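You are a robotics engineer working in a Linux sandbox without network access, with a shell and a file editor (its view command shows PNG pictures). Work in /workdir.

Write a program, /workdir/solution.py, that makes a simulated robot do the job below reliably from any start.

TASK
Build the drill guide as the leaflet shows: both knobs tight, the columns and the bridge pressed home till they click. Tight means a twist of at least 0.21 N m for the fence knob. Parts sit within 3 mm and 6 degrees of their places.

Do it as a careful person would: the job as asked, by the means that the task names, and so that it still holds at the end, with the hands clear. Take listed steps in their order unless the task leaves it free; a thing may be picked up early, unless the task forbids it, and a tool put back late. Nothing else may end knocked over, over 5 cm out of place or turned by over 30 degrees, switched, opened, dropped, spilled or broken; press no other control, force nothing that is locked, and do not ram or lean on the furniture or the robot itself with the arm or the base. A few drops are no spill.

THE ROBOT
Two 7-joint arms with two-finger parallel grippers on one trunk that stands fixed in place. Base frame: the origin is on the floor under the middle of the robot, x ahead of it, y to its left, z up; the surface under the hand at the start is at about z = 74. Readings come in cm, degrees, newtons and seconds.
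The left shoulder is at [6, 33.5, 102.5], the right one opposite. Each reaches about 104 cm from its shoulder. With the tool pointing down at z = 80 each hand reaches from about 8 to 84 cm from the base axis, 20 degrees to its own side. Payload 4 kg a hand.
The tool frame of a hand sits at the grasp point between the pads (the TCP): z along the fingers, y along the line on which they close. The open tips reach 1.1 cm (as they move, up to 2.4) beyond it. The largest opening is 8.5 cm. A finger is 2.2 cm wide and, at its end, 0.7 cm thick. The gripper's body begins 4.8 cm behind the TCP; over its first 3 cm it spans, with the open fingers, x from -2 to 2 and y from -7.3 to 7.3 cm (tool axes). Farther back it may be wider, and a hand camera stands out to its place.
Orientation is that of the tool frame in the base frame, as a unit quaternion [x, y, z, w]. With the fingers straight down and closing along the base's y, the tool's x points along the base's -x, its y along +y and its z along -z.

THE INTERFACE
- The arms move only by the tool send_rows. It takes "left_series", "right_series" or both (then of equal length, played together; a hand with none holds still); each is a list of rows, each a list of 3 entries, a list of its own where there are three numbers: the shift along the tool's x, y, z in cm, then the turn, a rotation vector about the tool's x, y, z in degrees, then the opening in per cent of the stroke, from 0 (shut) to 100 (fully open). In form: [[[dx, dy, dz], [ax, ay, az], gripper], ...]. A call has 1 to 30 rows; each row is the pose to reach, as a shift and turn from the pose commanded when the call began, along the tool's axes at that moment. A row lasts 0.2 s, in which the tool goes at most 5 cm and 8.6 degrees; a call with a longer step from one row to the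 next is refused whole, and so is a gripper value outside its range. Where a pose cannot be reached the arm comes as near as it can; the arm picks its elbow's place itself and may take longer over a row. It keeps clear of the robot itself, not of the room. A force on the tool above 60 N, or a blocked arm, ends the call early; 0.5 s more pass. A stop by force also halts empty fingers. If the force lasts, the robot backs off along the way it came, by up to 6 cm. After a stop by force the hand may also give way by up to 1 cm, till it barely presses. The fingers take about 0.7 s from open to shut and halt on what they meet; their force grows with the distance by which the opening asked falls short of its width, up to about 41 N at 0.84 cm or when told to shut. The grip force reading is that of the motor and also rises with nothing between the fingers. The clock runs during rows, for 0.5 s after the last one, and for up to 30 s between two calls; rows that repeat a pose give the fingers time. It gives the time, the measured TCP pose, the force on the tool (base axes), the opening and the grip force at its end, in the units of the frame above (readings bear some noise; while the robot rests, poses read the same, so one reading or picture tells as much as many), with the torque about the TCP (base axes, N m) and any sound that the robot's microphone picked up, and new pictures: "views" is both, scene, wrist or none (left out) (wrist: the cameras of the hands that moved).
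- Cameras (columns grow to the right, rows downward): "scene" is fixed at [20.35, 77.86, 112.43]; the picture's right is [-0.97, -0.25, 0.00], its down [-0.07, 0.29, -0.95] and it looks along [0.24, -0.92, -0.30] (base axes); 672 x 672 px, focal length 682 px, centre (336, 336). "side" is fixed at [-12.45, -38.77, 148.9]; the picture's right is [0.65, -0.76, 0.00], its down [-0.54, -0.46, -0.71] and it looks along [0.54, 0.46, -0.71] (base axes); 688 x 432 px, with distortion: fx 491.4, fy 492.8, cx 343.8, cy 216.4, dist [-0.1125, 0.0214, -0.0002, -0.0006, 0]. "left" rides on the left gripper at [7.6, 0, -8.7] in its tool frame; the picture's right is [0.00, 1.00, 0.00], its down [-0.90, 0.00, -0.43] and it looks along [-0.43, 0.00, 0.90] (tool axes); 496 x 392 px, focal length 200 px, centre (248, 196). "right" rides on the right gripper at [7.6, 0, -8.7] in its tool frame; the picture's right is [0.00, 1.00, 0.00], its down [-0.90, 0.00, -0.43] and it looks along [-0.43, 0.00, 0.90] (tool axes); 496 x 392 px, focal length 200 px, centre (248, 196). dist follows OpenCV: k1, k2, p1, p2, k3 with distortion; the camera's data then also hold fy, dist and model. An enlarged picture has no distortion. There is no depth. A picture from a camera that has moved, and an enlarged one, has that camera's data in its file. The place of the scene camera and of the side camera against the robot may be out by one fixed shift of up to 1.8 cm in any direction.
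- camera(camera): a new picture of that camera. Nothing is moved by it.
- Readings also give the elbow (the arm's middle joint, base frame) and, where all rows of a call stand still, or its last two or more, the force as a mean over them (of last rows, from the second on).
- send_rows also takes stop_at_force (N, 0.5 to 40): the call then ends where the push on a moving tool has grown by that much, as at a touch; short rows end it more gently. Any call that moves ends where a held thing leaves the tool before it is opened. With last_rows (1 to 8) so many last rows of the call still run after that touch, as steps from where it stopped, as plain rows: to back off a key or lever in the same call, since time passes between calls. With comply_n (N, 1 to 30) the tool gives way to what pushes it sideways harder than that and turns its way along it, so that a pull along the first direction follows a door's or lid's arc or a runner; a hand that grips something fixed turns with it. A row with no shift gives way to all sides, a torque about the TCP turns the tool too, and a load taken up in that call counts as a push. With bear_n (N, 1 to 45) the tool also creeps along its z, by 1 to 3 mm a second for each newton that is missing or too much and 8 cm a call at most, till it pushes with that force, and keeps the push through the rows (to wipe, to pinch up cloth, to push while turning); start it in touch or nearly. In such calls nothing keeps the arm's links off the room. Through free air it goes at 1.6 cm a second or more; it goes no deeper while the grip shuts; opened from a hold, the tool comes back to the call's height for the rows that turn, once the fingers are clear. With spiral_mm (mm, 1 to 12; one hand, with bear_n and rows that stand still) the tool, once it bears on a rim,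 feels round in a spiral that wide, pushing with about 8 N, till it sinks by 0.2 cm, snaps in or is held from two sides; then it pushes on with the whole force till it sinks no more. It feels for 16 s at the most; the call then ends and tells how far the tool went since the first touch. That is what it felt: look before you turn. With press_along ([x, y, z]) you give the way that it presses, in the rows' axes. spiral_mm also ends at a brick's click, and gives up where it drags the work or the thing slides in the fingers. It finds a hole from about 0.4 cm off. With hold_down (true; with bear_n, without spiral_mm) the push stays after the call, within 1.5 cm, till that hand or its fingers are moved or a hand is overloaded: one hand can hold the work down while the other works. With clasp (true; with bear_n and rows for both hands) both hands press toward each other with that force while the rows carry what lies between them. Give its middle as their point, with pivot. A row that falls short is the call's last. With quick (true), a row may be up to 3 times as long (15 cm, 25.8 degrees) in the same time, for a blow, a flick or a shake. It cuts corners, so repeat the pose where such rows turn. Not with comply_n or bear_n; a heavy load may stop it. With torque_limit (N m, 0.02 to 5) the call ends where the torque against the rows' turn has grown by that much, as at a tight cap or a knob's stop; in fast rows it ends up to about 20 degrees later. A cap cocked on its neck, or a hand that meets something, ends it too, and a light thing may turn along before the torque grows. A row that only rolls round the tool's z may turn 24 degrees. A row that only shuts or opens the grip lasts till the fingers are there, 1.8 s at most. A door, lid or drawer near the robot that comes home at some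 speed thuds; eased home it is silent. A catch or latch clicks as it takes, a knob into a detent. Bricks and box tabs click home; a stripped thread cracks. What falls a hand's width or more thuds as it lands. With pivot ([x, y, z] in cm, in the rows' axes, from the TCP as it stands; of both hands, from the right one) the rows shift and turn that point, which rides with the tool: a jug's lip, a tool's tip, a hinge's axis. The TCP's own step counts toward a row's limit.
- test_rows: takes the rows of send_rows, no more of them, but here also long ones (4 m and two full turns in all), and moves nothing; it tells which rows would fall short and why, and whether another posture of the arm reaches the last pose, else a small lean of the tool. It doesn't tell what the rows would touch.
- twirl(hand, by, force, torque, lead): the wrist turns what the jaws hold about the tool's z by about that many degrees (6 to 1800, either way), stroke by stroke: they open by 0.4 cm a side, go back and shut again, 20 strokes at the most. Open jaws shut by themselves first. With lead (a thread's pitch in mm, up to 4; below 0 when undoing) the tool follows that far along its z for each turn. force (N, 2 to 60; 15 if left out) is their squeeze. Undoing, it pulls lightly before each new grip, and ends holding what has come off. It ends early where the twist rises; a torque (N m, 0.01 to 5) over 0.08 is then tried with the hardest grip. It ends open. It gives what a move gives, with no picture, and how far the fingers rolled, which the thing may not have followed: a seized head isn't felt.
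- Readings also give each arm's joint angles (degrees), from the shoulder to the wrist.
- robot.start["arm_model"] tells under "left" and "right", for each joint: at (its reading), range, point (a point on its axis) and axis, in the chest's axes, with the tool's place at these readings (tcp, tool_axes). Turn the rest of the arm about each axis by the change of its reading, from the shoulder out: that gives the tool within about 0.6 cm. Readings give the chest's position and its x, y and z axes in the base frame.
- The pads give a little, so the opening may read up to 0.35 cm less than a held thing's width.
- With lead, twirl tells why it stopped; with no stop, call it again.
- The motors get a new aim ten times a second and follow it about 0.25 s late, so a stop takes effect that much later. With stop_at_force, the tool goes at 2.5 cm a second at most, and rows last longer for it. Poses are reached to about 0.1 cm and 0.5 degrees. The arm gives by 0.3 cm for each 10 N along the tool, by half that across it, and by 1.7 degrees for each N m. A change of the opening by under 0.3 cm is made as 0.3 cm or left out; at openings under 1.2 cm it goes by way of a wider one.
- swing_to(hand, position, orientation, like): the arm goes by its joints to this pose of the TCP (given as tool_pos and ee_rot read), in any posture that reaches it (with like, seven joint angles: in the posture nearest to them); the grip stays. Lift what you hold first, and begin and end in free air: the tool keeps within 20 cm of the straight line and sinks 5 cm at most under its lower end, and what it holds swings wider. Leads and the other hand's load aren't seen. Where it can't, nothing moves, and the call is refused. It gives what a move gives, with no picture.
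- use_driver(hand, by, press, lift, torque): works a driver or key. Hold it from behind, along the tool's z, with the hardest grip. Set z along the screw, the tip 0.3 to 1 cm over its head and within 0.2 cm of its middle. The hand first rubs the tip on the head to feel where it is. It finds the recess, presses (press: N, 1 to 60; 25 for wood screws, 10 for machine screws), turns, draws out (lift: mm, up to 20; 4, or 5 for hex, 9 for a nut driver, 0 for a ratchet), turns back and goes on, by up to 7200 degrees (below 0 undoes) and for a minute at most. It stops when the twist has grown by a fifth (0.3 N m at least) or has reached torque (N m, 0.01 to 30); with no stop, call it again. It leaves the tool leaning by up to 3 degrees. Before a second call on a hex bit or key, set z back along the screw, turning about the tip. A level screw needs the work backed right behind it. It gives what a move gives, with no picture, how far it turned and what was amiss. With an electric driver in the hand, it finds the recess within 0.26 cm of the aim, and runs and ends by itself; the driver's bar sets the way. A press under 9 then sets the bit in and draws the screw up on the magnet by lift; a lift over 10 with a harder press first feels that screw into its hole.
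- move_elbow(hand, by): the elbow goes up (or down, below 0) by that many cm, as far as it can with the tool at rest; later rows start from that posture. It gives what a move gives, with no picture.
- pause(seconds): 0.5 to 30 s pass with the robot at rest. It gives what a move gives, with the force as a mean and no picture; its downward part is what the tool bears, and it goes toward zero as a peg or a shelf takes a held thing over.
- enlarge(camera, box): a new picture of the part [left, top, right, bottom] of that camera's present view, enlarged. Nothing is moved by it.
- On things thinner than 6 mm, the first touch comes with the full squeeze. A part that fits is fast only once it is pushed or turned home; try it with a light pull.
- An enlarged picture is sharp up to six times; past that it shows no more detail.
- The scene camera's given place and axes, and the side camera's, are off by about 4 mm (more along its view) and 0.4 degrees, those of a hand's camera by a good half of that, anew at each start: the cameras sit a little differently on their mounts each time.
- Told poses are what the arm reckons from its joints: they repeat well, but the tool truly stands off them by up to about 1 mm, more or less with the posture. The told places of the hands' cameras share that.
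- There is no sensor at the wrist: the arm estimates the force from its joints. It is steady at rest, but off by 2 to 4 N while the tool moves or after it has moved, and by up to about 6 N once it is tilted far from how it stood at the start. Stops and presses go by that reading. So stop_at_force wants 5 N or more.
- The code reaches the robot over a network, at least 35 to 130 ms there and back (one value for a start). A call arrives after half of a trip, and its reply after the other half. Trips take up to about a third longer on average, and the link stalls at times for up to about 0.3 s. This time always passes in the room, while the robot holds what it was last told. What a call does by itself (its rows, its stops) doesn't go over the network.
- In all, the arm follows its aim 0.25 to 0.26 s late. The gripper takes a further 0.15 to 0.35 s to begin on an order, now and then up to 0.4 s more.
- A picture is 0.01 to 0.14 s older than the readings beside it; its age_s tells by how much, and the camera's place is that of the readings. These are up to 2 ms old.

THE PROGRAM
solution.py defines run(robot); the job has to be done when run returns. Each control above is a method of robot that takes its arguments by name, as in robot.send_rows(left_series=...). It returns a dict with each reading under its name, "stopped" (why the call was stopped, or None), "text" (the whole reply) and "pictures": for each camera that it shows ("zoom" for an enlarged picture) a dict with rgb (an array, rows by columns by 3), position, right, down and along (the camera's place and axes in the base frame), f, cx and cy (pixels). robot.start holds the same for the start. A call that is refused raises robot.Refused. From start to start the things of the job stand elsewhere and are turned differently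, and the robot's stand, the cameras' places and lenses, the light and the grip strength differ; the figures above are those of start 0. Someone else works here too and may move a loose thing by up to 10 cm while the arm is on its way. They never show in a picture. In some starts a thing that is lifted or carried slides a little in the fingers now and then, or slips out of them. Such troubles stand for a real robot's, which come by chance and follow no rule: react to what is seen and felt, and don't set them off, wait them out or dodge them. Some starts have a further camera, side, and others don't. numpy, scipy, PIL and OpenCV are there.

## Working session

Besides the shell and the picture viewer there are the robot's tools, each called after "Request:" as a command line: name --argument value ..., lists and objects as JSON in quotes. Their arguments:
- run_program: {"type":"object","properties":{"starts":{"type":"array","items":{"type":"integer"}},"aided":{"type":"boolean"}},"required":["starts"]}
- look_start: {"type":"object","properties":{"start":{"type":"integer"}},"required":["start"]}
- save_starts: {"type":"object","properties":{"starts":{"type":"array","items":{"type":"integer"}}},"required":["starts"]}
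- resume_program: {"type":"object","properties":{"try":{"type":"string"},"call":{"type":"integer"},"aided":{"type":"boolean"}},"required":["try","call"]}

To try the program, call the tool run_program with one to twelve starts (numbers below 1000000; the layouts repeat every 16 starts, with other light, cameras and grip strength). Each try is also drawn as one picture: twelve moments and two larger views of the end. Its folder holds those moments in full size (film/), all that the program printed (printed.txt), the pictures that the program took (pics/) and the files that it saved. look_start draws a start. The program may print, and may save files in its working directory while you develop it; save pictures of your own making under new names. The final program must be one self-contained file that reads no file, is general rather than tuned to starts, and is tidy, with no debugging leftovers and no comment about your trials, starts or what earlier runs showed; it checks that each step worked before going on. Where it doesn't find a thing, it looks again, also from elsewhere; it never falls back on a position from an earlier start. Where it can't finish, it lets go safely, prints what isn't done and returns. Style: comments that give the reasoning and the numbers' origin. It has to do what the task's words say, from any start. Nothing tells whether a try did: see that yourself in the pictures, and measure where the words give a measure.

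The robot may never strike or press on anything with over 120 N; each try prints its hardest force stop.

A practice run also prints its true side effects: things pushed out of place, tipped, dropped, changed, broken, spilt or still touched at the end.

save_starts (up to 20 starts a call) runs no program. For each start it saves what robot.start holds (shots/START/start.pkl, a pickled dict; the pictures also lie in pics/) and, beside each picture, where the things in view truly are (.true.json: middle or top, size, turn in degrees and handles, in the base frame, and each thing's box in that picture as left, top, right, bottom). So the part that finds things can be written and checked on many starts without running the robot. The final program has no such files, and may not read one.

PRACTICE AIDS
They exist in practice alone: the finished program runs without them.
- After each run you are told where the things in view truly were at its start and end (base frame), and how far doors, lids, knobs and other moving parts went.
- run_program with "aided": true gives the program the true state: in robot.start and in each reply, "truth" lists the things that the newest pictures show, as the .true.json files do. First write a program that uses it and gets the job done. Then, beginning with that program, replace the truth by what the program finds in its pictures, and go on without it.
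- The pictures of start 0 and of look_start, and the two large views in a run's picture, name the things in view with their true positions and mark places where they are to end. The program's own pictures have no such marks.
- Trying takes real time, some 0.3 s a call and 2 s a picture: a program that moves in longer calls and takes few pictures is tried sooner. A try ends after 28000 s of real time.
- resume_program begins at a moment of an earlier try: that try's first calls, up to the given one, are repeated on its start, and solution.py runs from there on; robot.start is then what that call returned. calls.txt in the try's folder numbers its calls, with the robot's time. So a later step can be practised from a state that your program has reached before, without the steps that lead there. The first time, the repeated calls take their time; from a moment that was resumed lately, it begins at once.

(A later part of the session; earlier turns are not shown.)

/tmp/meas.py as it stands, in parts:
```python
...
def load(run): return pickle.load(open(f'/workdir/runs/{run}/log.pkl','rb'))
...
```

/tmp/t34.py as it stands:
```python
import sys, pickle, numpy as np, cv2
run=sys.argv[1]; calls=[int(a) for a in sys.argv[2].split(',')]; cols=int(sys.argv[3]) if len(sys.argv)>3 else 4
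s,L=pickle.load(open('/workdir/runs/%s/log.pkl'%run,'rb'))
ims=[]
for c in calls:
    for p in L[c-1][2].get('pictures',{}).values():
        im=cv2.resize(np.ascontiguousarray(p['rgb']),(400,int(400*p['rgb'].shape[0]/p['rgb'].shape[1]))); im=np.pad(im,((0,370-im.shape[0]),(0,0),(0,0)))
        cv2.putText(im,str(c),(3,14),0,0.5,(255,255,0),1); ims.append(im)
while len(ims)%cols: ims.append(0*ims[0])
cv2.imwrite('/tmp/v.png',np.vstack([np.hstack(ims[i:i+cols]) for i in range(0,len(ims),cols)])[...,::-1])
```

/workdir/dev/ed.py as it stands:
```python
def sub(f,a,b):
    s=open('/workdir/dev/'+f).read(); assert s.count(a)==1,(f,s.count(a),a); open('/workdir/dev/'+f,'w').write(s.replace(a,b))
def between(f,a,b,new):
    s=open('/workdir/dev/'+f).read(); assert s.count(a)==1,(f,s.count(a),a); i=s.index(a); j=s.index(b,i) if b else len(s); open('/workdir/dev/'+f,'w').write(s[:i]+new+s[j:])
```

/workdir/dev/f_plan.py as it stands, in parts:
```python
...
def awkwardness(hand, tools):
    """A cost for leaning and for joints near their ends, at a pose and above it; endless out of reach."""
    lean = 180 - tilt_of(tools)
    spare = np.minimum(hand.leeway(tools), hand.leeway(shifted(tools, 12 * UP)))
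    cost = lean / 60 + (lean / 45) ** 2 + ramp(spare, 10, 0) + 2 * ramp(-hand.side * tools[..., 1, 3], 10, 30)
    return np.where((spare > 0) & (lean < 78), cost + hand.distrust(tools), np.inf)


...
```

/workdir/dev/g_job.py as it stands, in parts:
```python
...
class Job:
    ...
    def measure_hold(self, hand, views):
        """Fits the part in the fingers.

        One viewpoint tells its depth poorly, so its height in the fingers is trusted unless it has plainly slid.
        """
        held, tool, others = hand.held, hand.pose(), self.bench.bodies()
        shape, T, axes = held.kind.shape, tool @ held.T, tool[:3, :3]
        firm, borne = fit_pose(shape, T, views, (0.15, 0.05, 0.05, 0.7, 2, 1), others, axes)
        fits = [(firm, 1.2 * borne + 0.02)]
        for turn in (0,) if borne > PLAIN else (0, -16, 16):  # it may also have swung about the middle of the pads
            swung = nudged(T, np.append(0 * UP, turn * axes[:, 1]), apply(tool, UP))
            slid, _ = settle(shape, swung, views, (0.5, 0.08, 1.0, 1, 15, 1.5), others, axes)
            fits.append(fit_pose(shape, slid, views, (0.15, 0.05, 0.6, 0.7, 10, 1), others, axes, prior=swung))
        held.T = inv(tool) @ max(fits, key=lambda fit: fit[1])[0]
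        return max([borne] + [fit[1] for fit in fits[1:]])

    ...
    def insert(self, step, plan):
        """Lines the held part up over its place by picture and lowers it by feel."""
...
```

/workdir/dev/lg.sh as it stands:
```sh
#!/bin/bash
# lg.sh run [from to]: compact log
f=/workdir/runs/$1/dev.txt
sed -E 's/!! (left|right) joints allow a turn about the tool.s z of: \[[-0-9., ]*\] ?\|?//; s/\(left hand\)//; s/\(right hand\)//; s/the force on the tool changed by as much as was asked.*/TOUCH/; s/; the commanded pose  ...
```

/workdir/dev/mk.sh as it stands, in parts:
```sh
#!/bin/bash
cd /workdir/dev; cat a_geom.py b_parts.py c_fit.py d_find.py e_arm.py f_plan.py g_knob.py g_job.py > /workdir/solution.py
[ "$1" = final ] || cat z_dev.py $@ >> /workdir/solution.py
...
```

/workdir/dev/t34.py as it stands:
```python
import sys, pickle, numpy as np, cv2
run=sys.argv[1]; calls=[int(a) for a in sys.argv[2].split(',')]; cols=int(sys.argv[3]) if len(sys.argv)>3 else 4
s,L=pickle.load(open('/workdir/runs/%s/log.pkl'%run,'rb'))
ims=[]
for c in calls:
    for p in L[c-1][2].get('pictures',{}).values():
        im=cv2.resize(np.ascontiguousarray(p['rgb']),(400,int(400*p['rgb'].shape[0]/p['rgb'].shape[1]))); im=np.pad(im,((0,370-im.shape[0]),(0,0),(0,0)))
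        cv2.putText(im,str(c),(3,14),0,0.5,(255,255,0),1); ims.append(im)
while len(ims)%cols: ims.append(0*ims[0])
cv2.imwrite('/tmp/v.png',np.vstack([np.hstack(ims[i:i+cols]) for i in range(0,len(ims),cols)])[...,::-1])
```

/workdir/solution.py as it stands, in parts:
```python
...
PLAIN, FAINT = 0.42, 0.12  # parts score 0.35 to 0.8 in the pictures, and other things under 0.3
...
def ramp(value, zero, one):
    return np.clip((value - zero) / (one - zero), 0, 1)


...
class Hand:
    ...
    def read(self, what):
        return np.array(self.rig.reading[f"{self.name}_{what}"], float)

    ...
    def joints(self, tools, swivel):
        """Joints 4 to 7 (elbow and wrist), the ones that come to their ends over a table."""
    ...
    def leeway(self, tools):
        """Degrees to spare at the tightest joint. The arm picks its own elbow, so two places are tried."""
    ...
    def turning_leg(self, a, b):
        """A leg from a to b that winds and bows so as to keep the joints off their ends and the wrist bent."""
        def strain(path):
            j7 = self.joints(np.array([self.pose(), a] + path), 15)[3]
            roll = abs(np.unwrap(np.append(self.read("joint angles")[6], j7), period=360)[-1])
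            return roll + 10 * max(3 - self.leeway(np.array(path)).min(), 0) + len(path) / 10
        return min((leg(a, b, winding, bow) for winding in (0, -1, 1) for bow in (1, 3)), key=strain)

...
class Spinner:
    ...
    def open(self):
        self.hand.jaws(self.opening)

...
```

```bash
cd /workdir/dev; export OMP_NUM_THREADS=1; cat > /tmp/e.py <<'E'
import sys; sys.path.insert(0,'/workdir/dev')
from ed import *
sub('g_job.py','''        for turn in (0,) if borne > PLAIN else (0, -16, 16):  # it may also have swung about the middle of the pads
''','''        # A long part that doesn't fit may also have swung about the middle of the pads.
        for turn in (0, -16, 16) if borne < PLAIN and held.kind.radius > 4 else (0,):
''')
sub('f_plan.py','''    cost = lean / 60 + (lean / 45) ** 2 + ramp(spare, 10, 0) + 2 * ramp(-hand.side * tools[..., 1, 3], 10, 30)
''','''    cost = lean / 60 + (lean / 45) ** 2 + ramp(spare, 10, 0) + 2 * ramp(-hand.side * tools[..., 1, 3], 10, 30)
    cost += 1.5 * ramp(-tools[..., 2, 0], 0.5, 0.85)  # from underneath, the camera sees little
''')
E
python /tmp/e.py; ./mk.sh; cat > /tmp/t.py <<'E'
import pickle, numpy as np
G={'__name__':'offline'}; exec(open('/workdir/solution.py').read(),G)
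s,L=pickle.load(open('/workdir/runs/028_start74/log.pkl','rb'))
class R: start=s
rig=G['Rig'](R); rig.reading.update(L[195][2]); h=G['Hand'](rig,'left')
a,b,p=pickle.load(open('cache/r74.pkl','rb'))
import time; t=time.time(); path=h.turning_leg(a,b); print(time.time()-t)
np.set_printoptions(precision=0,suppress=True,linewidth=200)
print(len(path),h.leeway(np.array(path))); print(np.array(h.joints(np.array(path)[::3],15)).T.round().astype(int).tolist())
E
python /tmp/t.py; cat turns.py
```

```text
2402 /workdir/solution.py
0.010233163833618164
24 [10.  7.  5.  4.  3.  3.  3.  3.  3.  3.  3.  3.  3.  3.  3.  5.  3.  1.  1.  3.  6.  7.  7.  6.]
[[125, 81, 40, 25], [123, 66, 32, 39], [121, 49, 29, 53], [121, 35, 27, 65], [122, 19, 24, 78], [123, -6, 21, 102], [124, -36, 26, 135], [121, -51, 40, 154]]
import pickle,sys,numpy as np
from scipy.spatial.transform import Rotation
for run in sys.argv[1:]:
  s,L=pickle.load(open('/workdir/runs/%s/log.pkl'%run,'rb')); print('==',run)
  st={}; ph={}
  for i,(n,k,r) in enumerate(L):
    if isinstance(r,str) or n!='send_rows': continue
    T=r.get('truth') or []; b=[t for t in T if t['name']=='guide base']
    h='left' if 'left_series' in k else 'right'; turn=k[h+'_series'][-1][1][2]
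    if not b: continue
    b=b[0]; a=np.radians(b['yaw']+90); R=np.array([[np.cos(a),np.sin(a)],[-np.sin(a),np.cos(a)]])
    for t in T:
      if t['name']!='fence knob': continue
      q=R@(np.array(t['centre'][:2])-b['centre'][:2])
      if abs(q[0]+4.3)<.3 and abs(abs(q[1])-3.5)<.3 and t['centre'][2]<79.35:
        key=int(np.sign(q[1])); rel=t['yaw']-b['yaw']
        if key not in st: st[key]=dict(rel=rel,tot=0,log=[],first=rel%360)
        e=st[key]; big=k.get('torque_limit') and len(k[h+'_series'])>8 and not r['stopped']
        d=(e['rel']-rel+(30 if big else 180))%360-(30 if big else 180)
        e['tot']+=d; e['rel']=rel
        if abs(d)>0.5 and (big or not e['log'] or e['tot']>=e['log'][-1][0]+8): e['log'].append((e['tot'],t['centre'][2]))
  for key,e in st.items(): print(key,'first',e['first'],'final',e['tot'],' '.join('%d(%s)'%(a,str(z)[1:]) for a,z in e['log']))
```

Request:
run_program --starts '[77,78,79,83,89,92]' --aided true

```text
start 77: the program ran to its end; ended at 1221 s after 726 calls; force stops 0; side effects: none; picture: runs/029_start77/film.png
truly, at the start (base frame, cm): drill bush middle [54.5, 11.4, 76.3], turned -71.0 degrees; edge fence middle [37.6, -3.0, 76.5], turned -90.0 degrees; spring seat middle [57.4, 17.6, 75.7], turned 30.0 degrees; return spring middle [53.5, 22.0, 78.2], turned -90.0 degrees; spring seat middle [63.5, -1.6, 75.7], turned 154.0 degrees; return spring middle [49.5, 15.9, 78.2], turned 175.0 degrees; guide carriage middle [63.7, -15.1, 80.6], turned -99.0 degrees; depth stop middle [42.9, -22.1, 78.2], turned -12.0 degrees; stop ring middle [41.5, 23.0, 75.8], turned 92.0 degrees; fence knob middle [34.0, -21.8, 76.2], turned 91.0 degrees; guide column middle [61.5, 22.0, 83.5], turned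 90.0 degrees; fence knob middle [34.7, -12.7, 76.2], turned -114.0 degrees; guide column middle [61.5, 15.5, 83.5], turned 90.0 degrees; top bridge middle [48.8, -23.0, 76.0], turned -90.0 degrees; guide base middle [52.5, -3.0, 77.1], turned -90.0 degrees; guide parts board middle [49.0, -3.0, 78.0], turned -90.0 degrees
truly, at the end (base frame, cm): drill bush middle [54.4, -3.3, 76.4], turned -44.0 degrees; edge fence middle [48.1, -3.0, 76.5], turned -93.0 degrees; spring seat middle [54.7, 2.2, 79.5], turned -21.0 degrees; return spring middle [54.7, 2.2, 83.0], turned -170.0 degrees; spring seat middle [54.1, -8.8, 79.5], turned 85.0 degrees; return spring middle [54.0, -8.8, 83.0], turned 70.0 degrees; guide carriage middle [53.6, -3.3, 86.3], turned -93.0 degrees; depth stop middle [51.7, -0.7, 87.5], turned -57.0 degrees; stop ring middle [54.1, -8.8, 89.6], turned -85.0 degrees; fence knob middle [48.8, 0.5, 78.6], turned 1.0 degrees; guide column middle [54.7, 2.2, 84.7], turned -45.0 degrees; fence knob middle [48.4, -6.5, 78.6], turned 38.0 degrees; guide column middle [54.1, -8.8, 84.7], turned -67.0 degrees; top bridge middle [55.9, -3.4, 92.7], turned -93.0 degrees; earplug box middle [47.5, -41.5, 79.1], turned -98.0 degrees; folded blue work t-shirt middle [50.4, -49.9, 76.9], turned -89.0 degrees
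depth stop: the depth stop doesn't go in
The drill guide is built.

start 78: the program ran to its end; ended at 1069 s after 669 calls; force stops 0; side effects: none; picture: runs/029_start78/film.png
truly, at the start (base frame, cm): drill bush middle [46.4, 20.9, 76.3], turned -38.0 degrees; edge fence middle [32.6, 7.0, 76.5], turned -90.0 degrees; spring seat middle [35.9, 16.8, 75.7], turned -139.0 degrees; return spring middle [46.8, 30.9, 78.2], turned -67.0 degrees; spring seat middle [57.2, 9.0, 75.7], turned 177.0 degrees; return spring middle [50.7, 29.4, 78.2], turned -156.0 degrees; guide carriage middle [56.3, -10.7, 80.6], turned 163.0 degrees; depth stop middle [28.9, -9.4, 78.2], turned -149.0 degrees; stop ring middle [29.5, 32.9, 75.8], turned 167.0 degrees; fence knob middle [33.6, -3.3, 76.2], turned 104.0 degrees; guide column middle [56.5, 32.0, 83.5], turned 90.0 degrees; fence knob middle [33.5, -14.8, 76.2], turned -158.0 degrees; guide column middle [56.5, 25.5, 83.5], turned 90.0 degrees; top bridge middle [43.8, -13.0, 76.0], turned -90.0 degrees; guide base middle [47.5, 7.0, 77.1], turned -90.0 degrees; guide parts board middle [44.0, 7.0, 78.0], turned -90.0 degrees
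truly, at the end (base frame, cm): drill bush middle [49.2, 5.7, 76.4], turned -49.0 degrees; edge fence middle [42.9, 6.2, 76.5], turned -94.0 degrees; spring seat middle [49.6, 11.2, 79.5], turned 91.0 degrees; return spring middle [49.6, 11.1, 83.0], turned 146.0 degrees; spring seat middle [48.8, 0.2, 79.5], turned -35.0 degrees; return spring middle [48.8, 0.2, 83.0], turned -3.0 degrees; guide carriage middle [48.4, 5.7, 86.3], turned -94.0 degrees; depth stop middle [46.7, 8.4, 87.5], turned -3.0 degrees; stop ring middle [48.8, 0.2, 89.6], turned 36.0 degrees; fence knob middle [43.2, 2.6, 78.6], turned -92.0 degrees; guide column middle [49.6, 11.2, 84.7], turned -58.0 degrees; fence knob middle [43.7, 9.6, 78.6], turned -2.0 degrees; guide column middle [48.8, 0.2, 84.7], turned -47.0 degrees; top bridge middle [50.7, 5.6, 92.7], turned -94.0 degrees; blue work t-shirt middle [49.9, 50.6, 79.0], its own corners (two of the hem, then the upper outer ends) [[45.6, 40.8, 74.6], [47.5, 44.0, 74.5], [53.9, 41.0, 77.4], [52.4, 41.0, 74.8]], the middle of its top edge [52.0, 56.5, 82.2], 12% lying open; grey laundry tub middle [50.5, 51.0, 78.2], turned -90.0 degrees
spring: the base is no longer where it was seen
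The drill guide is built.

start 79: the program ran to its end; ended at 978 s after 590 calls; force stops 0; side effects: none; picture: runs/029_start79/film.png
truly, at the start (base frame, cm): drill bush middle [37.4, 19.4, 76.3], turned 118.0 degrees; edge fence middle [37.6, -8.0, 76.5], turned -90.0 degrees; spring seat middle [33.0, -5.2, 75.7], turned 92.0 degrees; return spring middle [55.4, 9.3, 78.2], turned 59.0 degrees; spring seat middle [49.6, 6.4, 75.7], turned 105.0 degrees; return spring middle [49.8, 16.6, 78.2], turned 86.0 degrees; guide carriage middle [75.0, -14.7, 75.9], turned 85.0 degrees; depth stop middle [32.9, -11.5, 78.2], turned -82.0 degrees; stop ring middle [50.3, 22.3, 74.6], turned -143.0 degrees; fence knob middle [38.6, -29.7, 76.2], turned -152.0 degrees; guide column middle [61.5, 17.0, 83.5], turned 90.0 degrees; fence knob middle [34.3, -19.6, 76.2], turned -175.0 degrees; guide column middle [61.5, 10.5, 83.5], turned 90.0 degrees; top bridge middle [50.3, -29.1, 76.0], turned 141.0 degrees; blue work t-shirt middle [54.9, 35.7, 79.0], its own corners (two of the hem, then the upper outer ends) [[50.6, 25.8, 74.6], [52.4, 29.0, 74.5], [58.9, 26.0, 77.4], [57.4, 26.0, 74.8]], the middle of its top edge [57.0, 41.6, 82.2], 12% lying open; guide base middle [52.5, -8.0, 77.1], turned -90.0 degrees
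truly, at the end (base frame, cm): drill bush middle [54.1, -8.2, 76.4], turned -101.0 degrees; edge fence middle [47.9, -8.2, 76.5], turned -91.0 degrees; spring seat middle [33.2, -5.2, 75.7], turned 92.0 degrees; return spring middle [55.6, 9.3, 78.2], turned 59.0 degrees; spring seat middle [49.8, 6.4, 75.7], turned 105.0 degrees; return spring middle [50.0, 16.6, 78.2], turned 86.0 degrees; guide carriage middle [75.0, -14.7, 75.9], turned 85.0 degrees; depth stop middle [33.1, -11.5, 78.2], turned -82.0 degrees; stop ring middle [50.3, 22.3, 74.6], turned -143.0 degrees; fence knob middle [48.3, -4.7, 78.6], turned 69.0 degrees; guide column middle [54.1, -13.7, 84.7], turned -165.0 degrees; fence knob middle [48.3, -11.7, 78.6], turned 138.0 degrees; guide column middle [70.4, -7.0, 74.7], turned -12.0 degrees; top bridge middle [50.5, -29.1, 76.0], turned 141.0 degrees; earplug box middle [47.5, -46.5, 79.1], turned -98.0 degrees; folded blue work t-shirt middle [50.4, -54.9, 76.9], turned -89.0 degrees
column: the column has left the fingers
column: no camera can be brought to the place
column: no camera can be brought to the place
column: no camera can be brought to the place
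column: no camera can be brought to the place
column: no camera can be brought to the place
column: no camera can be brought to the place
column: no camera can be brought to the place
column: no camera can be brought to the place
column: no camera can be brought to the place
column: no camera can be brought to the place
column: no camera can be brought to the place
column: no camera can be brought to the place
column: no camera can be brought to the place
column: no camera can be brought to the place
Stopped: the column is not in its place. Not done: column, spring seat, spring seat, spring, spring, carriage, stop ring, depth stop, bridge

start 83: the program ran to its end; ended at 1241 s after 699 calls; force stops 0; side effects: none; picture: runs/029_start83/film.png
truly, at the start (base frame, cm): drill bush middle [36.0, 22.0, 76.3], turned -150.0 degrees; edge fence middle [32.6, -3.0, 76.5], turned -90.0 degrees; spring seat middle [61.0, 1.3, 75.4], turned -51.0 degrees; return spring middle [45.1, 23.9, 78.2], turned 47.0 degrees; spring seat middle [57.2, 11.3, 75.7], turned -172.0 degrees; return spring middle [48.5, 15.5, 78.2], turned -90.0 degrees; guide carriage middle [72.4, -17.2, 75.9], turned 102.0 degrees; depth stop middle [35.8, -20.0, 78.2], turned -125.0 degrees; stop ring middle [27.9, 18.1, 75.8], turned -76.0 degrees; fence knob middle [32.5, -12.7, 76.2], turned 72.0 degrees; guide column middle [56.5, 22.0, 83.5], turned 90.0 degrees; fence knob middle [30.1, -21.4, 76.2], turned 63.0 degrees; guide column middle [56.5, 15.5, 83.5], turned 90.0 degrees; top bridge middle [48.1, -23.4, 76.0], turned 109.0 degrees; blue work t-shirt middle [49.9, 40.6, 79.0], its own corners (two of the hem, then the upper outer ends) [[45.6, 30.8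, 74.6], [47.5, 34.0, 74.5], [53.9, 31.0, 77.4], [52.4, 31.0, 74.8]], the middle of its top edge [52.0, 46.5, 82.2], 12% lying open; grey laundry tub middle [50.5, 41.0, 78.2], turned -90.0 degrees
truly, at the end (base frame, cm): drill bush middle [49.4, -3.2, 76.4], turned -64.0 degrees; edge fence middle [43.1, -3.2, 76.5], turned -91.0 degrees; spring seat middle [49.3, -8.7, 79.5], turned -156.0 degrees; return spring middle [49.4, 2.2, 83.0], turned -157.0 degrees; spring seat middle [49.5, 2.3, 79.5], turned -96.0 degrees; return spring middle [49.3, -8.7, 83.0], turned -160.0 degrees; guide carriage middle [48.5, -3.2, 86.3], turned -91.0 degrees; depth stop middle [46.6, -0.6, 87.5], turned 5.0 degrees; stop ring middle [49.3, -8.7, 89.6], turned -6.0 degrees; fence knob middle [43.5, -6.7, 78.6], turned -59.0 degrees; guide column middle [49.4, 2.3, 84.7], turned -63.0 degrees; fence knob middle [43.6, 0.3, 78.6], turned -77.0 degrees; guide column middle [49.3, -8.7, 84.7], turned -61.0 degrees; top bridge middle [50.9, -3.2, 92.7], turned -90.0 degrees; earplug box middle [42.5, -41.5, 79.1], turned -98.0 degrees; folded blue work t-shirt middle [45.4, -49.9, 76.9], turned -89.0 degrees
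carriage: the right hand stopped on its way (out of reach)
The drill guide is built.

start 89: the program ran to its end; ended at 1340 s after 699 calls; force stops 0; side effects: none; picture: runs/029_start89/film.png
truly, at the start (base frame, cm): drill bush middle [35.8, 31.1, 75.1], turned -92.0 degrees; edge fence middle [37.6, -3.0, 76.5], turned -90.0 degrees; spring seat middle [45.2, 25.9, 75.7], turned -27.0 degrees; return spring middle [54.2, 19.0, 78.2], turned 11.0 degrees; spring seat middle [41.6, 16.2, 75.7], turned 118.0 degrees; return spring middle [50.0, 21.1, 78.2], turned -179.0 degrees; guide carriage middle [62.9, -23.9, 80.6], turned -5.0 degrees; depth stop middle [63.3, -16.6, 78.2], turned 82.0 degrees; stop ring middle [64.1, 10.5, 75.8], turned -135.0 degrees; fence knob middle [67.1, 6.5, 75.4], turned -80.0 degrees; guide column middle [61.5, 22.0, 83.5], turned 90.0 degrees; fence knob middle [34.9, -26.0, 76.2], turned -96.0 degrees; guide column middle [61.5, 15.5, 83.5], turned 90.0 degrees; top bridge middle [48.8, -23.0, 76.0], turned -90.0 degrees; guide base middle [52.5, -3.0, 77.1], turned -90.0 degrees; guide parts board middle [49.0, -3.0, 78.0], turned -90.0 degrees
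truly, at the end (base frame, cm): drill bush middle [54.0, -3.0, 76.4], turned 89.0 degrees; edge fence middle [47.8, -3.1, 76.5], turned -90.0 degrees; spring seat middle [54.1, 2.5, 79.5], turned 24.0 degrees; return spring middle [54.0, -8.6, 83.0], turned 121.0 degrees; spring seat middle [54.1, -8.5, 79.5], turned 37.0 degrees; return spring middle [54.1, 2.5, 83.0], turned 14.0 degrees; guide carriage middle [53.2, -3.1, 86.3], turned -90.0 degrees; depth stop middle [51.3, -0.6, 87.5], turned -9.0 degrees; stop ring middle [54.1, -8.5, 89.6], turned -48.0 degrees; fence knob middle [48.2, -6.5, 78.6], turned -89.0 degrees; guide column middle [54.1, 2.5, 84.7], turned -47.0 degrees; fence knob middle [48.3, 0.5, 78.6], turned -66.0 degrees; guide column middle [54.0, -8.5, 84.7], turned -66.0 degrees; top bridge middle [55.5, -3.1, 92.7], turned -90.0 degrees; earplug box middle [47.5, -41.5, 79.1], turned -98.0 degrees; folded blue work t-shirt middle [50.4, -49.9, 76.9], turned -89.0 degrees
knob: the knob has left the fingers
knob: the knob has left the fingers
The drill guide is built.

start 92: the program ran to its end; ended at 1336 s after 729 calls; force stops 0; side effects: none; picture: runs/029_start92/film.png
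truly, at the start (base frame, cm): drill bush middle [70.8, -1.6, 75.1], turned -109.0 degrees; edge fence middle [37.6, -3.0, 76.5], turned -90.0 degrees; spring seat middle [57.8, 22.6, 75.7], turned 105.0 degrees; return spring middle [50.3, 24.0, 78.2], turned -67.0 degrees; spring seat middle [49.0, 17.6, 75.7], turned 5.0 degrees; return spring middle [54.0, 18.2, 78.2], turned 138.0 degrees; guide carriage middle [64.7, -25.8, 80.6], turned 88.0 degrees; depth stop middle [55.1, -16.7, 78.2], turned 57.0 degrees; stop ring middle [40.6, 20.4, 75.8], turned 115.0 degrees; fence knob middle [34.3, 6.2, 76.2], turned -91.0 degrees; guide column middle [61.5, 22.0, 83.5], turned 90.0 degrees; fence knob middle [35.0, -20.1, 76.2], turned -169.0 degrees; guide column middle [61.5, 15.5, 83.5], turned 90.0 degrees; top bridge middle [48.8, -23.0, 76.0], turned -90.0 degrees; blue work t-shirt middle [54.9, 40.6, 79.0], its own corners (two of the hem, then the upper outer ends) [[50.6, 30.8, 74.6], [52.5, 34.0, 74.5], [58.9, 31.0, 77.4], [57.4, 31.0, 74.8]], the middle of its top edge [57.0, 46.5, 82.2], 12% lying open; grey laundry tub middle [55.5, 41.0, 78.2], turned -90.0 degrees
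truly, at the end (base frame, cm): drill bush middle [54.1, -3.0, 76.4], turned 104.0 degrees; edge fence middle [47.8, -2.8, 76.5], turned -91.0 degrees; spring seat middle [54.1, 2.6, 79.5], turned 67.0 degrees; return spring middle [54.1, 2.6, 83.0], turned -5.0 degrees; spring seat middle [54.0, -8.4, 79.5], turned 8.0 degrees; return spring middle [54.0, -8.5, 83.0], turned 22.0 degrees; guide carriage middle [53.1, -2.9, 86.3], turned -91.0 degrees; depth stop middle [51.2, -0.4, 87.5], turned -167.0 degrees; stop ring middle [53.9, -8.5, 89.6], turned -91.0 degrees; fence knob middle [48.2, -6.4, 78.6], turned 178.0 degrees; guide column middle [54.1, 2.6, 84.7], turned -156.0 degrees; fence knob middle [48.3, 0.6, 78.6], turned 180.0 degrees; guide column middle [54.0, -8.4, 84.7], turned -41.0 degrees; top bridge middle [55.5, -3.0, 92.7], turned -90.0 degrees; earplug box middle [47.5, -41.5, 79.1], turned -98.0 degrees; folded blue work t-shirt middle [50.4, -49.9, 76.9], turned -89.0 degrees
knob: the right hand stopped on its way (out of reach)
  the right hand stopped on its way (out of reach)
knob: the right hand stopped on its way (out of reach)
column: the column has left the fingers
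column: the column has left the fingers
spring seat: the spring seat has left the fingers
stop ring: the stop ring is no longer where it was seen
The drill guide is built.
```

```bash
cd /workdir/dev; ./lg.sh 029_start79 | cut -c1-220 | awk '/>> do column/{n++} n>=2' | head -60 | grep -v "play_of\|measure_guide"; python turns.py 029_start77 029_start78 029_start79 029_start83 029_start89 029_start92 | cut -c1-40
```

```text
 461 747.7 >> do column
 462 747.7 . r 13 [ -7.48 -42.02 26.76] F [-0.1, 1.5, -0.8] Mz 0.1 w 0.0 31.5 [-29, 17, -6, 90, 1, 72, 91] 
 463 751.3 . l 15 [ 8.78 18.28 23.67] F [0.1, -0.7, -0.2] Mz 0.13 w 2.18 0.0 [26, 37, -8, 66, 23, 72, 100] 
 465 754.9 . l 24 [ 9.57 19. 23.61] F [1.3, 0.1, -0.5] Mz 0.05 w 2.18 0.2 [17, 53, 14, 35, -25, 103, -51] 
 466 760.4 inspect column [ 1.82 14.75 8.2 ] tilt 1 yaw -4 score 0.17 ERR [ 0.13 20.41 -1.28] tilt 1/0 from [ 9.12 18.59 8.25] 0.25 
 467 760.4 . l 5 [ 2.32 14.93 23.68] F [-1.6, 1.1, 0.9] Mz 0.18 w 2.18 0.1 [26, 47, 14, 48, -21, 100, -36] 
 469 764.1 . l 22 [ 1.5 14.48 23.67] F [-2.1, 0.3, 1.2] Mz -0.11 w 2.18 0.0 [32, 32, -11, 75, 25, 71, 90] 
 471 769.2 . l 9 [ 1.39 15. 23.64] F [0.5, -1.4, -1.2] Mz -0.03 w 2.18 0.1 [8, 26, -32, 90, 23, 51, 151] 
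 472 771.7 inspect column [13.61 3.35 0.54] tilt 85 yaw -167 score 0.17 ERR [-4.39 2.31 1.06] tilt 85/90 from [ 1.82 14.75 8.2 ] 0.17 (4s)
 472 771.7 >> overview
 473 771.7 . l 16 [-11.77 22.15 25.58] F [0.0, -1.4, 1.1] Mz 0.2 w 2.18 0.1 [30, 5, -12, 112, 24, 51, 33] 
 477 778.8 . l 14 [ 3.53 10.77 23.35] F [-1.6, -0.1, 1.7] Mz -0.02 w 2.18 0.0 [33, 50, 5, 40, -1, 99, -30] 
 481 782.3 . l 14 [-2.85 19.39 27.9 ] F [2.2, -1.4, -1.2] Mz 0.0 w 2.18 0.0 [24, 17, 16, 93, -30, 63, -82] 
 484 785.9 >> overview
 485 785.9 . l 22 [-7.28 58.07 26.71] F [1.4, 0.3, 1.9] Mz -0.03 w 2.18 0.0 [-20, 17, 5, 90, -1, 72, 95] 
 486 791.1 . r 8 [ -7.16 -22.56 25.24] F [0.7, 0.1, -0.5] Mz -0.09 w 0.0 31.8 [-8, 7, -18, 108, 11, 54, 73] 
 490 793.3 . r 14 [ 3.48 -11.27 23.48] F [-0.5, -0.2, -0.9] Mz 0.04 w 0.0 30.6 [16, 38, -1, 63, 5, 87, -19] 
 494 796.9 . r 14 [ -2.9 -19.89 27.99] F [0.8, 0.4, 0.5] Mz 0.01 w 0.0 31.6 [-1, 16, 11, 94, -28, 71, -63] 
 498 800.5 . r 22 [ -7.44 -41.97 26.79] F [0.7, 0.2, -0.1] Mz 0.04 w 0.0 31.6 [-28, 17, -5, 90, 1, 72, 91] 
 499 809.6 . l 12 [13.13 31. 22.41] F [-0.3, 1.8, 1.1] Mz -0.13 w 2.18 0.1 [16, 40, -4, 62, 21, 74, 95] 
 501 812.6 . l 22 [13.84 31.81 22.43] F [0.7, -0.3, 1.0] Mz 0.23 w 2.18 0.1 [4, 59, 12, 23, -23, 110, -42] 
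 502 817.7 inspect column [ 4.87 29.85 -0.56] tilt 90 yaw 85 score 0.27 ERR [-13.13 28.82 -0.04] tilt 90/90 from [13.37 31.39 7.04] 0.20 
 503 817.7 . l 6 [ 5.26 30.19 14.79] F [0.7, 0.1, 0.0] Mz 0.09 w 2.18 0.0 [11, 46, 14, 67, -22, 82, -34] 
 505 822.4 . l 22 [ 4.66 29.42 14.88] F [0.3, -1.2, 1.6] Mz -0.11 w 2.18 0.1 [16, 35, -10, 87, 28, 58, 79] 
 507 827.4 . l 12 [ 4.38 30.08 14.87] F [-0.7, 0.1, -0.6] Mz 0.02 w 2.18 0.0 [-17, 33, -41, 103, 34, 37, 158] 
 508 830.5 inspect column [-1.9 29.88 -0.52] tilt 90 yaw 132 score 0.23 ERR [-19.89 28.84 0.01] tilt 90/90 from [ 4.87 29.85 -0.56] 0.27 (4s)
 508 830.5 >> overview
 509 830.5 . l 16 [-11.74 22.18 25.66] F [0.9, -1.0, -0.6] Mz 0.05 w 2.18 0.1 [20, 6, -23, 111, 26, 52, 31] 
 513 837.8 . l 14 [ 3.53 10.82 23.34] F [1.6, 1.5, 2.4] Mz 0.25 w 2.18 0.1 [30, 50, -5, 39, 6, 100, -33] 
 517 841.4 . l 14 [-2.87 19.48 27.86] F [2.9, 0.8, -0.6] Mz -0.16 w 2.18 0.0 [16, 17, 4, 93, -25, 61, -86] 
 520 845.0 >> overview
 521 845.0 . l 22 [-7.3 58.15 26.71] F [-0.3, -1.1, 2.7] Mz 0.0 w 2.18 0.1 [-28, 18, -5, 90, 1, 72, 92] 
 522 850.1 . r 8 [ -7.16 -22.54 25.23] F [-0.4, 1.0, -0.8] Mz 0.1 w 0.0 31.4 [-7, 7, -17, 108, 11, 54, 73] 
 526 852.3 . r 14 [ 3.5 -11.24 23.46] F [-0.6, 0.1, -0.3] Mz 0.13 w 0.0 31.2 [17, 38, -1, 63, 5, 87, -19] 
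 530 855.9 . r 14 [ -2.94 -19.94 28. ] F [0.6, 0.2, -0.3] Mz 0.14 w 0.0 31.1 [0, 16, 12, 94, -28, 72, -63] 
 533 859.5 TROUBLE look_at no camera can be brought to the place
 533 859.5 >> recover
 533 859.5 >> find_guide
 534 859.5 . r 11 [-2.84 0.85 17.62] F [-0.2, 0.5, -0.8] Mz 0.18 w 0.0 31.2 [27, 34, -1, 81, -2, 67, -47] 
 536 866.7 . r 22 [-0.41 0.27 17.85] F [-0.6, -0.2, -0.3] Mz -0.13 w 0.0 31.4 [20, 36, -29, 86, 38, 65, 76] 
 537 871.8 TROUBLE look_at no camera can be brought to the place
 537 871.8 >> recover
 537 871.8 >> find_guide
 538 871.8 . r 9 [ 0.2 0.52 17.97] F [1.2, 1.3, 0.5] Mz 0.02 w 0.0 31.6 [27, 46, -16, 62, 23, 87, 34] 
 540 875.0 . r 28 [-1.61 -3.09 23.28] F [0.3, -0.1, 0.6] Mz 0.09 w 0.0 31.2 [32, 19, 19, 97, -24, 52, -121] 
 541 881.2 TROUBLE look_at no camera can be brought to the place
 541 881.2 >> recover
 541 881.2 >> find_guide
 542 881.2 . r 10 [-1.52 2.5 17.64] F [0.7, 0.2, 0.0] Mz 0.08 w 0.0 31.4 [33, 34, 7, 80, -9, 65, -82] 
 544 884.7 . r 19 [ 0.23 0.47 17.91] F [0.7, 0.5, 0.3] Mz -0.08 w 0.0 31.7 [26, 46, -19, 62, 24, 88, 33] 
 545 889.1 TROUBLE look_at no camera can be brought to the place
 545 889.1 >> recover
 545 889.1 >> find_guide
 546 889.1 . r 13 [-3.08 -0.26 17.61] F [0.1, 0.1, -0.4] Mz 0.05 w 0.0 31.7 [24, 34, -6, 81, 1, 67, -30] 
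 548 893.2 . r 25 [-2.37 -0.28 21.51] F [0.4, 0.6, -1.0] Mz -0.03 w 0.0 31.3 [4, 27, -45, 97, 40, 54, 114] 
 549 898.9 TROUBLE look_at no camera can be brought to the place
== 029_start77
-1 first 170.0 final 2199.0 259(9.2) 516
1 first 136.0 final 2202.0 259(9.2) 514(
== 029_start78
-1 first 43.0 final 2201.0 261(9.2) 521(
1 first 128.0 final 1836.0 258(9.2) 518(
== 029_start79
-1 first 266.0 final 2198.0 257(9.2) 510
1 first 199.0 final 2200.0 258(9.2) 517(
== 029_start83
-1 first 66.0 final 2194.0 261(9.2) 517(
1 first 52.0 final 2198.0 257(9.2) 515(9
== 029_start89
-1 first 33.0 final 2192.0 260(9.2) 521(
1 first 64.0 final 2200.0 -1(9.2) 257(9.
== 029_start92
-1 first 312.0 final 1843.0 260(9.2) 517
1 first 308.0 final 2197.0 -1(9.2) 257(9
```

```bash
cd /workdir/dev; ./lg.sh 029_start79 | cut -c1-220 | awk '/>> do column/{n++} n==1' | grep -v "play_of\|measure_guide" | head -70; ./lg.sh 029_start79 | grep -A16 "survey" | cut -c1-100 | head -20;  python turns.py 029_start78 029_start92 | grep 18[34]
```

```text
 396 602.8 >> do column
 397 602.8 . l 10 [ 9.6 18.97 23.75] F [-2.1, -1.2, -1.3] Mz 0.14 w 3.66 0.0 [20, 53, 25, 36, -34, 104, -48] 
 399 605.7 . l 22 [ 8.88 18.16 23.74] F [-0.8, -1.7, 0.7] Mz 0.01 w 3.66 0.0 [35, 42, 8, 57, 12, 80, 89] 
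 400 610.8 inspect column [ 9.22 18.43 8.26] tilt 0 yaw -10 score 0.44 ERR [-0.08 -0.1 -0.02] tilt 0/0 from [ 9.16 18.48 8.28] 0.70 
 400 610.8 plan_for left True cost 0.7 gap 0.80 drop 0.0 lean 7 8 held [-0.8 0. 7.55] goal [ 1.64 -5.67 1.2 ] 0 
 401 610.8 . l 18 [ 8.51 18.5 20.45] F [-1.5, -0.1, 4.1] Mz 0.09 w 2.96 0.1 [40, 40, 32, 70, -19, 68, -15] 
 402 616.9 fit take 1 shift [-0.02 0. 0.01] turn [ 0.19 0.05 -0. ] support 0.64 ERR [-0.09 -0.1 -0.01] tilt 0/0
 402 616.9 fit take 3 shift [ 0. 0. -0.] turn [ 0.12 -0.02 0.08] support 0.53 ERR [-0.08 -0.1 -0.02] tilt 0/0
 403 616.9 . l 2 [ 8.72 18.47 18.8 ] F [-1.0, 0.0, 2.8] Mz -0.04 w 2.96 0.0 [40, 41, 31, 71, -19, 66, -14] 
 404 617.9 . l 8 {'saf': 6.0} [ 9.05 18.48 15.75] F [0.2, -0.9, 1.2] Mz 0.11 w 2.96 0.0 [39, 43, 30, 73, -20, 62, -14] 
 405 620.1 . l 1 [ 9.06 18.49 15.79] F [0.1, -1.1, 1.6] Mz 0.11 w 1.41 38.3 [39, 43, 30, 73, -20, 62, -14] 
 406 621.4 . l 2 [ 9.15 18.49 17.79] F [0.1, -0.8, -0.9] Mz 0.08 w 1.41 38.5 [39, 42, 31, 71, -19, 65, -14] 
 407 622.4 . l 13 [ 5.27 6.5 22.9 ] F [1.5, -0.5, 0.4] Mz -0.07 w 0.0 31.4 [44, 41, 22, 59, -15, 75, 4] stopped in row 7 : the held thing left the tool; the commanded pose is now the measured one
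 407 624.2 TROUBLE travel the column has left the fingers
 407 624.2 >> recover
 407 624.2 >> find_guide
 408 624.2 . l 5 [-2.19 1.82 17.56] F [0.9, 0.5, 1.7] Mz 0.05 w 0.0 31.6 [49, 47, 18, 57, -13, 80, 6] 
 410 626.0 . l 22 [-0.46 0.12 17.84] F [2.0, -0.2, 1.7] Mz 0.01 w 0.0 31.6 [36, 37, -15, 80, 23, 49, 139] 
 412 631.2 . l 5 [ 4.82 6.57 23.75] F [-0.2, -0.3, 0.5] Mz -0.1 w 0.0 31.4 [26, 33, -17, 75, 18, 56, 152] 
 414 633.2 . l 30 [ 5.66 6.78 23.74] F [0.8, 0.0, 0.1] Mz 0.09 w 0.0 31.4 [31, 53, 21, 35, -32, 101, -53] 
 415 639.9 . l 2 [ 5.68 6.79 23.76] F [-0.7, 1.4, 1.1] Mz 0.19 w 0.0 31.7 [31, 54, 22, 33, -34, 102, -61] 
 416 640.9 inspect column [14.09 -4.97 -0.22] tilt 90 yaw -1 score 0.16 ERR [-3.91 -6.01 0.31] tilt 90/90 from [5.31 6.44 8.27] 1.00 
 417 640.9 . l 18 [-7.5 58. 26.85] F [-0.9, -0.5, -1.1] Mz -0.14 w 0.0 30.9 [-15, 17, 10, 90, -3, 72, 97] 
 418 647.4 . r 15 [13.68 -4.59 15.32] F [0.7, 1.5, -0.6] Mz -0.16 w 0.0 31.4 [21, 46, -10, 66, 26, 63, 100] 
 420 651.0 . r 30 [14.13 -5.52 15.29] F [1.1, 0.3, 0.7] Mz 0.09 w 0.0 31.1 [17, 52, 21, 55, -35, 79, -75] 
 422 657.7 . r 22 [14.17 -4.44 15.32] F [-0.3, 1.1, -1.5] Mz 0.01 w 0.0 31.2 [26, 63, 5, 28, 9, 98, 57] 
 423 662.8 inspect column [17.76 0.14 -0.67] tilt 90 yaw -17 score 0.28 ERR [-0.24 -0.9 -0.15] tilt 90/90 from [14.09 -4.97 -0.22] 0.16 (5s)
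 424 662.8 . r 10 [ 2.08 12.18 29.17] F [1.5, 0.7, -0.5] Mz -0.12 w 0.0 31.5 [46, 49, 2, 33, 15, 101, 77] 
 426 669.7 . r 14 [ 0.32 2.12 29.07] F [-0.1, 0.9, 0.6] Mz 0.04 w 0.0 31.0 [-1, 25, -43, 84, 19, 59, 175] 
 428 673.4 . r 30 [ 7.27 0.92 29.02] F [-1.0, 0.7, -0.1] Mz 0.01 w 0.0 31.2 [18, 41, 2, 48, -17, 90, -30] 
 429 680.1 . r 7 [ 8.69 0.67 28.99] F [0.3, 0.9, 0.7] Mz 0.12 w 0.0 31.3 [18, 47, 9, 37, -25, 100, -75] 
 431 682.1 . r 19 [ -7.46 -41.93 26.8 ] F [0.1, 0.9, -0.4] Mz 0.12 w 0.0 31.3 [-28, 17, -6, 90, 1, 72, 91] 
 432 689.8 . l 13 [ 8.79 24.62 23.83] F [-0.9, 1.4, 3.2] Mz -0.15 w 0.0 31.4 [20, 33, -8, 74, 22, 67, 105] 
 434 693.0 . l 24 [ 9.54 25.31 23.84] F [-0.3, 0.6, 0.5] Mz -0.02 w 0.0 31.0 [15, 51, 20, 41, -28, 103, -43] 
 435 698.5 inspect column [ 9.28 25.01 8.26] tilt 0 yaw 2 score 0.42 ERR [ 0.08 -0.03 -0.01] tilt 0/0 from [ 9.19 24.98 8.32] 0.62 
 436 698.5 . l 3 [ 9.67 25.36 23.78] F [0.4, 1.7, 1.1] Mz 0.1 w 0.0 31.3 [15, 51, 20, 40, -28, 103, -43] 
 438 702.3 . l 22 [ 8.95 24.48 23.72] F [-0.8, 0.3, 1.5] Mz -0.08 w 0.0 31.6 [25, 37, 0, 65, 19, 76, 89] 
 440 707.4 . l 9 [ 8.74 25.03 23.77] F [-0.9, 0.9, 2.1] Mz 0.0 w 0.0 31.2 [6, 28, -20, 84, 20, 53, 146] 
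 441 709.9 inspect column [ 9.3 25.02 8.24] tilt 0 yaw -0 score 0.40 ERR [ 0.1 -0.02 -0.04] tilt 0/0 from [ 9.28 25.01 8.26] 0.42 (4s)
 441 709.9 plan_for left True cost 0.7 gap 0.80 drop 0.0 lean 7 8 held [-0.8 0. 7.55] goal [ 1.57 -5.66 1.19] 0 
 442 709.9 . l 6 [10.01 25.27 20.44] F [-1.3, -1.1, 1.3] Mz 0.07 w 3.0 0.1 [6, 48, -19, 51, 10, 88, 144] 
 443 716.3 fit take 1 shift [-0.02 0.01 0.01] turn [ 0.1 0.01 -0. ] support 0.62 ERR [ 0.08 -0.01 -0.03] tilt 0/0
 443 716.3 fit take 4 shift [ 0. 0.01 -0.01] turn [ 0.07 -0.11 0.09] support 0.49 ERR [ 0.1 -0.01 -0.04] tilt 0/0
 444 716.3 . l 2 [ 9.78 25.21 18.83] F [-1.3, 0.0, 1.4] Mz 0.08 w 3.0 0.0 [5, 48, -19, 53, 10, 85, 144] 
 445 717.4 . l 8 {'saf': 6.0} [ 9.43 25.1 15.79] F [0.4, 0.3, 2.5] Mz 0.05 w 3.0 0.1 [5, 49, -19, 57, 10, 80, 143] 
 446 719.6 . l 1 [ 9.43 25.09 15.82] F [0.2, 0.3, 2.6] Mz 0.06 w 1.41 38.7 [5, 49, -19, 57, 10, 80, 143] 
 447 720.9 . l 2 [ 9.37 25.11 17.83] F [-0.6, 0.3, -2.7] Mz 0.03 w 1.41 38.0 [5, 48, -19, 55, 10, 83, 143] 
 448 722.0 . l 22 [ 1.41 -5.5 21.02] F [0.8, 0.0, -3.0] Mz 0.02 w 1.41 39.4 [43, 48, 0, 48, -3, 76, 18] 
 450 727.0 fit measure_hold 2 shift [ 0.08 0.03 -0. ] turn [0.13 0.39 0.04] support 0.75 ERR [-0.07 0.01 -0.03] tilt 1/0
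 450 727.0 fit measure_hold 2 shift [ 0.08 0.04 -0.01] turn [0.13 0.38 0.04] support 0.75 ERR [-0.06 0.01 -0.02] tilt 1/0
 451 727.0 . l 2 [ 1.47 -5.41 20.16] F [2.5, 0.6, -0.4] Mz -0.05 w 1.41 38.8 [43, 49, 0, 48, -3, 75, 19] 
 452 728.4 . l 7 {'saf': 6.0} [ 1.49 -5.45 19.15] F [2.3, 1.5, 0.0] Mz 0.14 w 1.41 38.8 [43, 49, 0, 49, -3, 74, 19] 
 453 730.3 . l 6 {'saf': 6} [ 1.51 -5.42 17.18] F [0.0, -0.1, 3.0] Mz -0.04 w 1.41 38.6 [43, 49, 0, 52, -3, 71, 19] 
 454 732.1 . l 10 {'bear_n': 28} [ 1.68 -5.83 15.94] F [-3.7, 2.1, 19.6] Mz -0.08 w 1.37 38.2 [43, 50, 0, 53, -3, 68, 19] heard: snap
 455 734.6 . l 1 [ 1.69 -5.84 15.93] F [-1.5, 0.0, 10.3] Mz -0.08 w 1.37 38.9 [43, 50, 0, 52, -3, 69, 19] 
 456 735.4 . l 1 [ 1.68 -5.84 15.92] F [-0.1, -0.6, 1.9] Mz -0.04 w 2.18 0.0 [43, 50, 0, 52, -3, 68, 19] 
 457 737.4 . l 3 [ 1.4 -5.27 19.19] F [0.9, -0.5, 0.1] Mz 0.02 w 2.18 0.0 [43, 48, 0, 50, -2, 73, 18] 
 458 738.6 . l 2 [ 1.39 -5.34 20.71] F [-1.8, -1.3, 1.4] Mz 0.18 w 2.18 0.0 [42, 48, 0, 49, -2, 75, 19] 
 459 739.5 . l 21 [-7.31 58.15 26.68] F [-1.8, -1.8, 1.3] Mz 0.02 w 2.18 0.1 [-16, 17, 9, 90, -3, 72, 96] 
 460 744.5 . r 13 [ 1.96 -5.86 23.02] F [1.1, 2.0, -1.5] Mz -0.1 w 0.0 31.0 [16, 29, -24, 84, 31, 67, 90] 
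 461 747.7 scored sits 1 0.39 shift [-0.01 -0.02 0.01] turn 0.4 ERR [-0.13 -0.12 0.03] tilt 0/0
 461 747.7 sits column True 
 461 747.7 >> press_home column
 39 54.5 survey [52.4 -8.04 75.22] yaw -0.23 board [52.39 -8.04 75.18] 
 mount [ 0.08 -0.2 0.28] [-0.3 -0.16 0.23] [1.08 1.06 1.1 ] 
 mount [0.16 0.02 0.26] [-0.1 -0.05 0.2 ] [1.02 1.08 1.14] 
 column [ 9.16 18.48 8.28] tilt 0 yaw -12 score 0.70 
 column [ 9.19 24.98 8.32] tilt 0 yaw -9 score 0.62 
 carriage [23.59 -7.07 1.81] tilt 74 yaw 138 score 0.39 
 bridge [ -2.52 -21.41 0.9 ] tilt 1 yaw -130 score 0.56 
 fence [-14.95 0.01 1.75] tilt 1 yaw -1 score 0.56 
 spring [-2.58 24.64 2.93] tilt 0 yaw -2 score 0.52 
 spring [ 2.99 17.33 3.03] tilt 0 yaw -11 score 0.43 
 stop ring [-2.02 30.39 -0.54] tilt 0 yaw -10 score 0.60 
 depth stop [-19.68 -3.36 5.32] tilt 1 yaw -7 score 0.55 
 bush [-15.04 27.5 1.23] tilt 0 yaw -2 score 0.44 
 knob [-13.97 -21.7 1.28] tilt 0 yaw 4 score 0.58 
 knob [-18.27 -11.55 1.29] tilt 0 yaw 3 score 0.58 
 spring seat [-2.85 14.41 0.51] tilt 0 yaw -6 score 0.57 
 spring seat [-19.52 2.86 0.47] tilt 0 yaw 3 score 0.52 (118s)
1 first 128.0 final 1836.0 258(9.2) 518(9.1) 779(9.0) 1039(9.0) 1112(8.9) 1365(8.9) 1619(8.8) 1874(8.7)
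-1 first 312.0 final 1843.0 260(9.2) 517(9.1) 775(9.0) 1035(9.0) 1295(8.9) 1555(8.8) 1640(8.7) 1710(8.7) 1720(8.7) 1730(8.7) 1740(8.7) 1750(8.6) 1760(8.6) 1770(8.6) 1780(8.6) 1790(8.6) 1800(8.6) 1810(8.6) 1820(8.6) 1830(8.6) 1841(8.6)
```

```bash
cd /workdir/dev; python t34.py 029_start79 419,421,423,472,478,479,491,492
```

```text
(no output)
```

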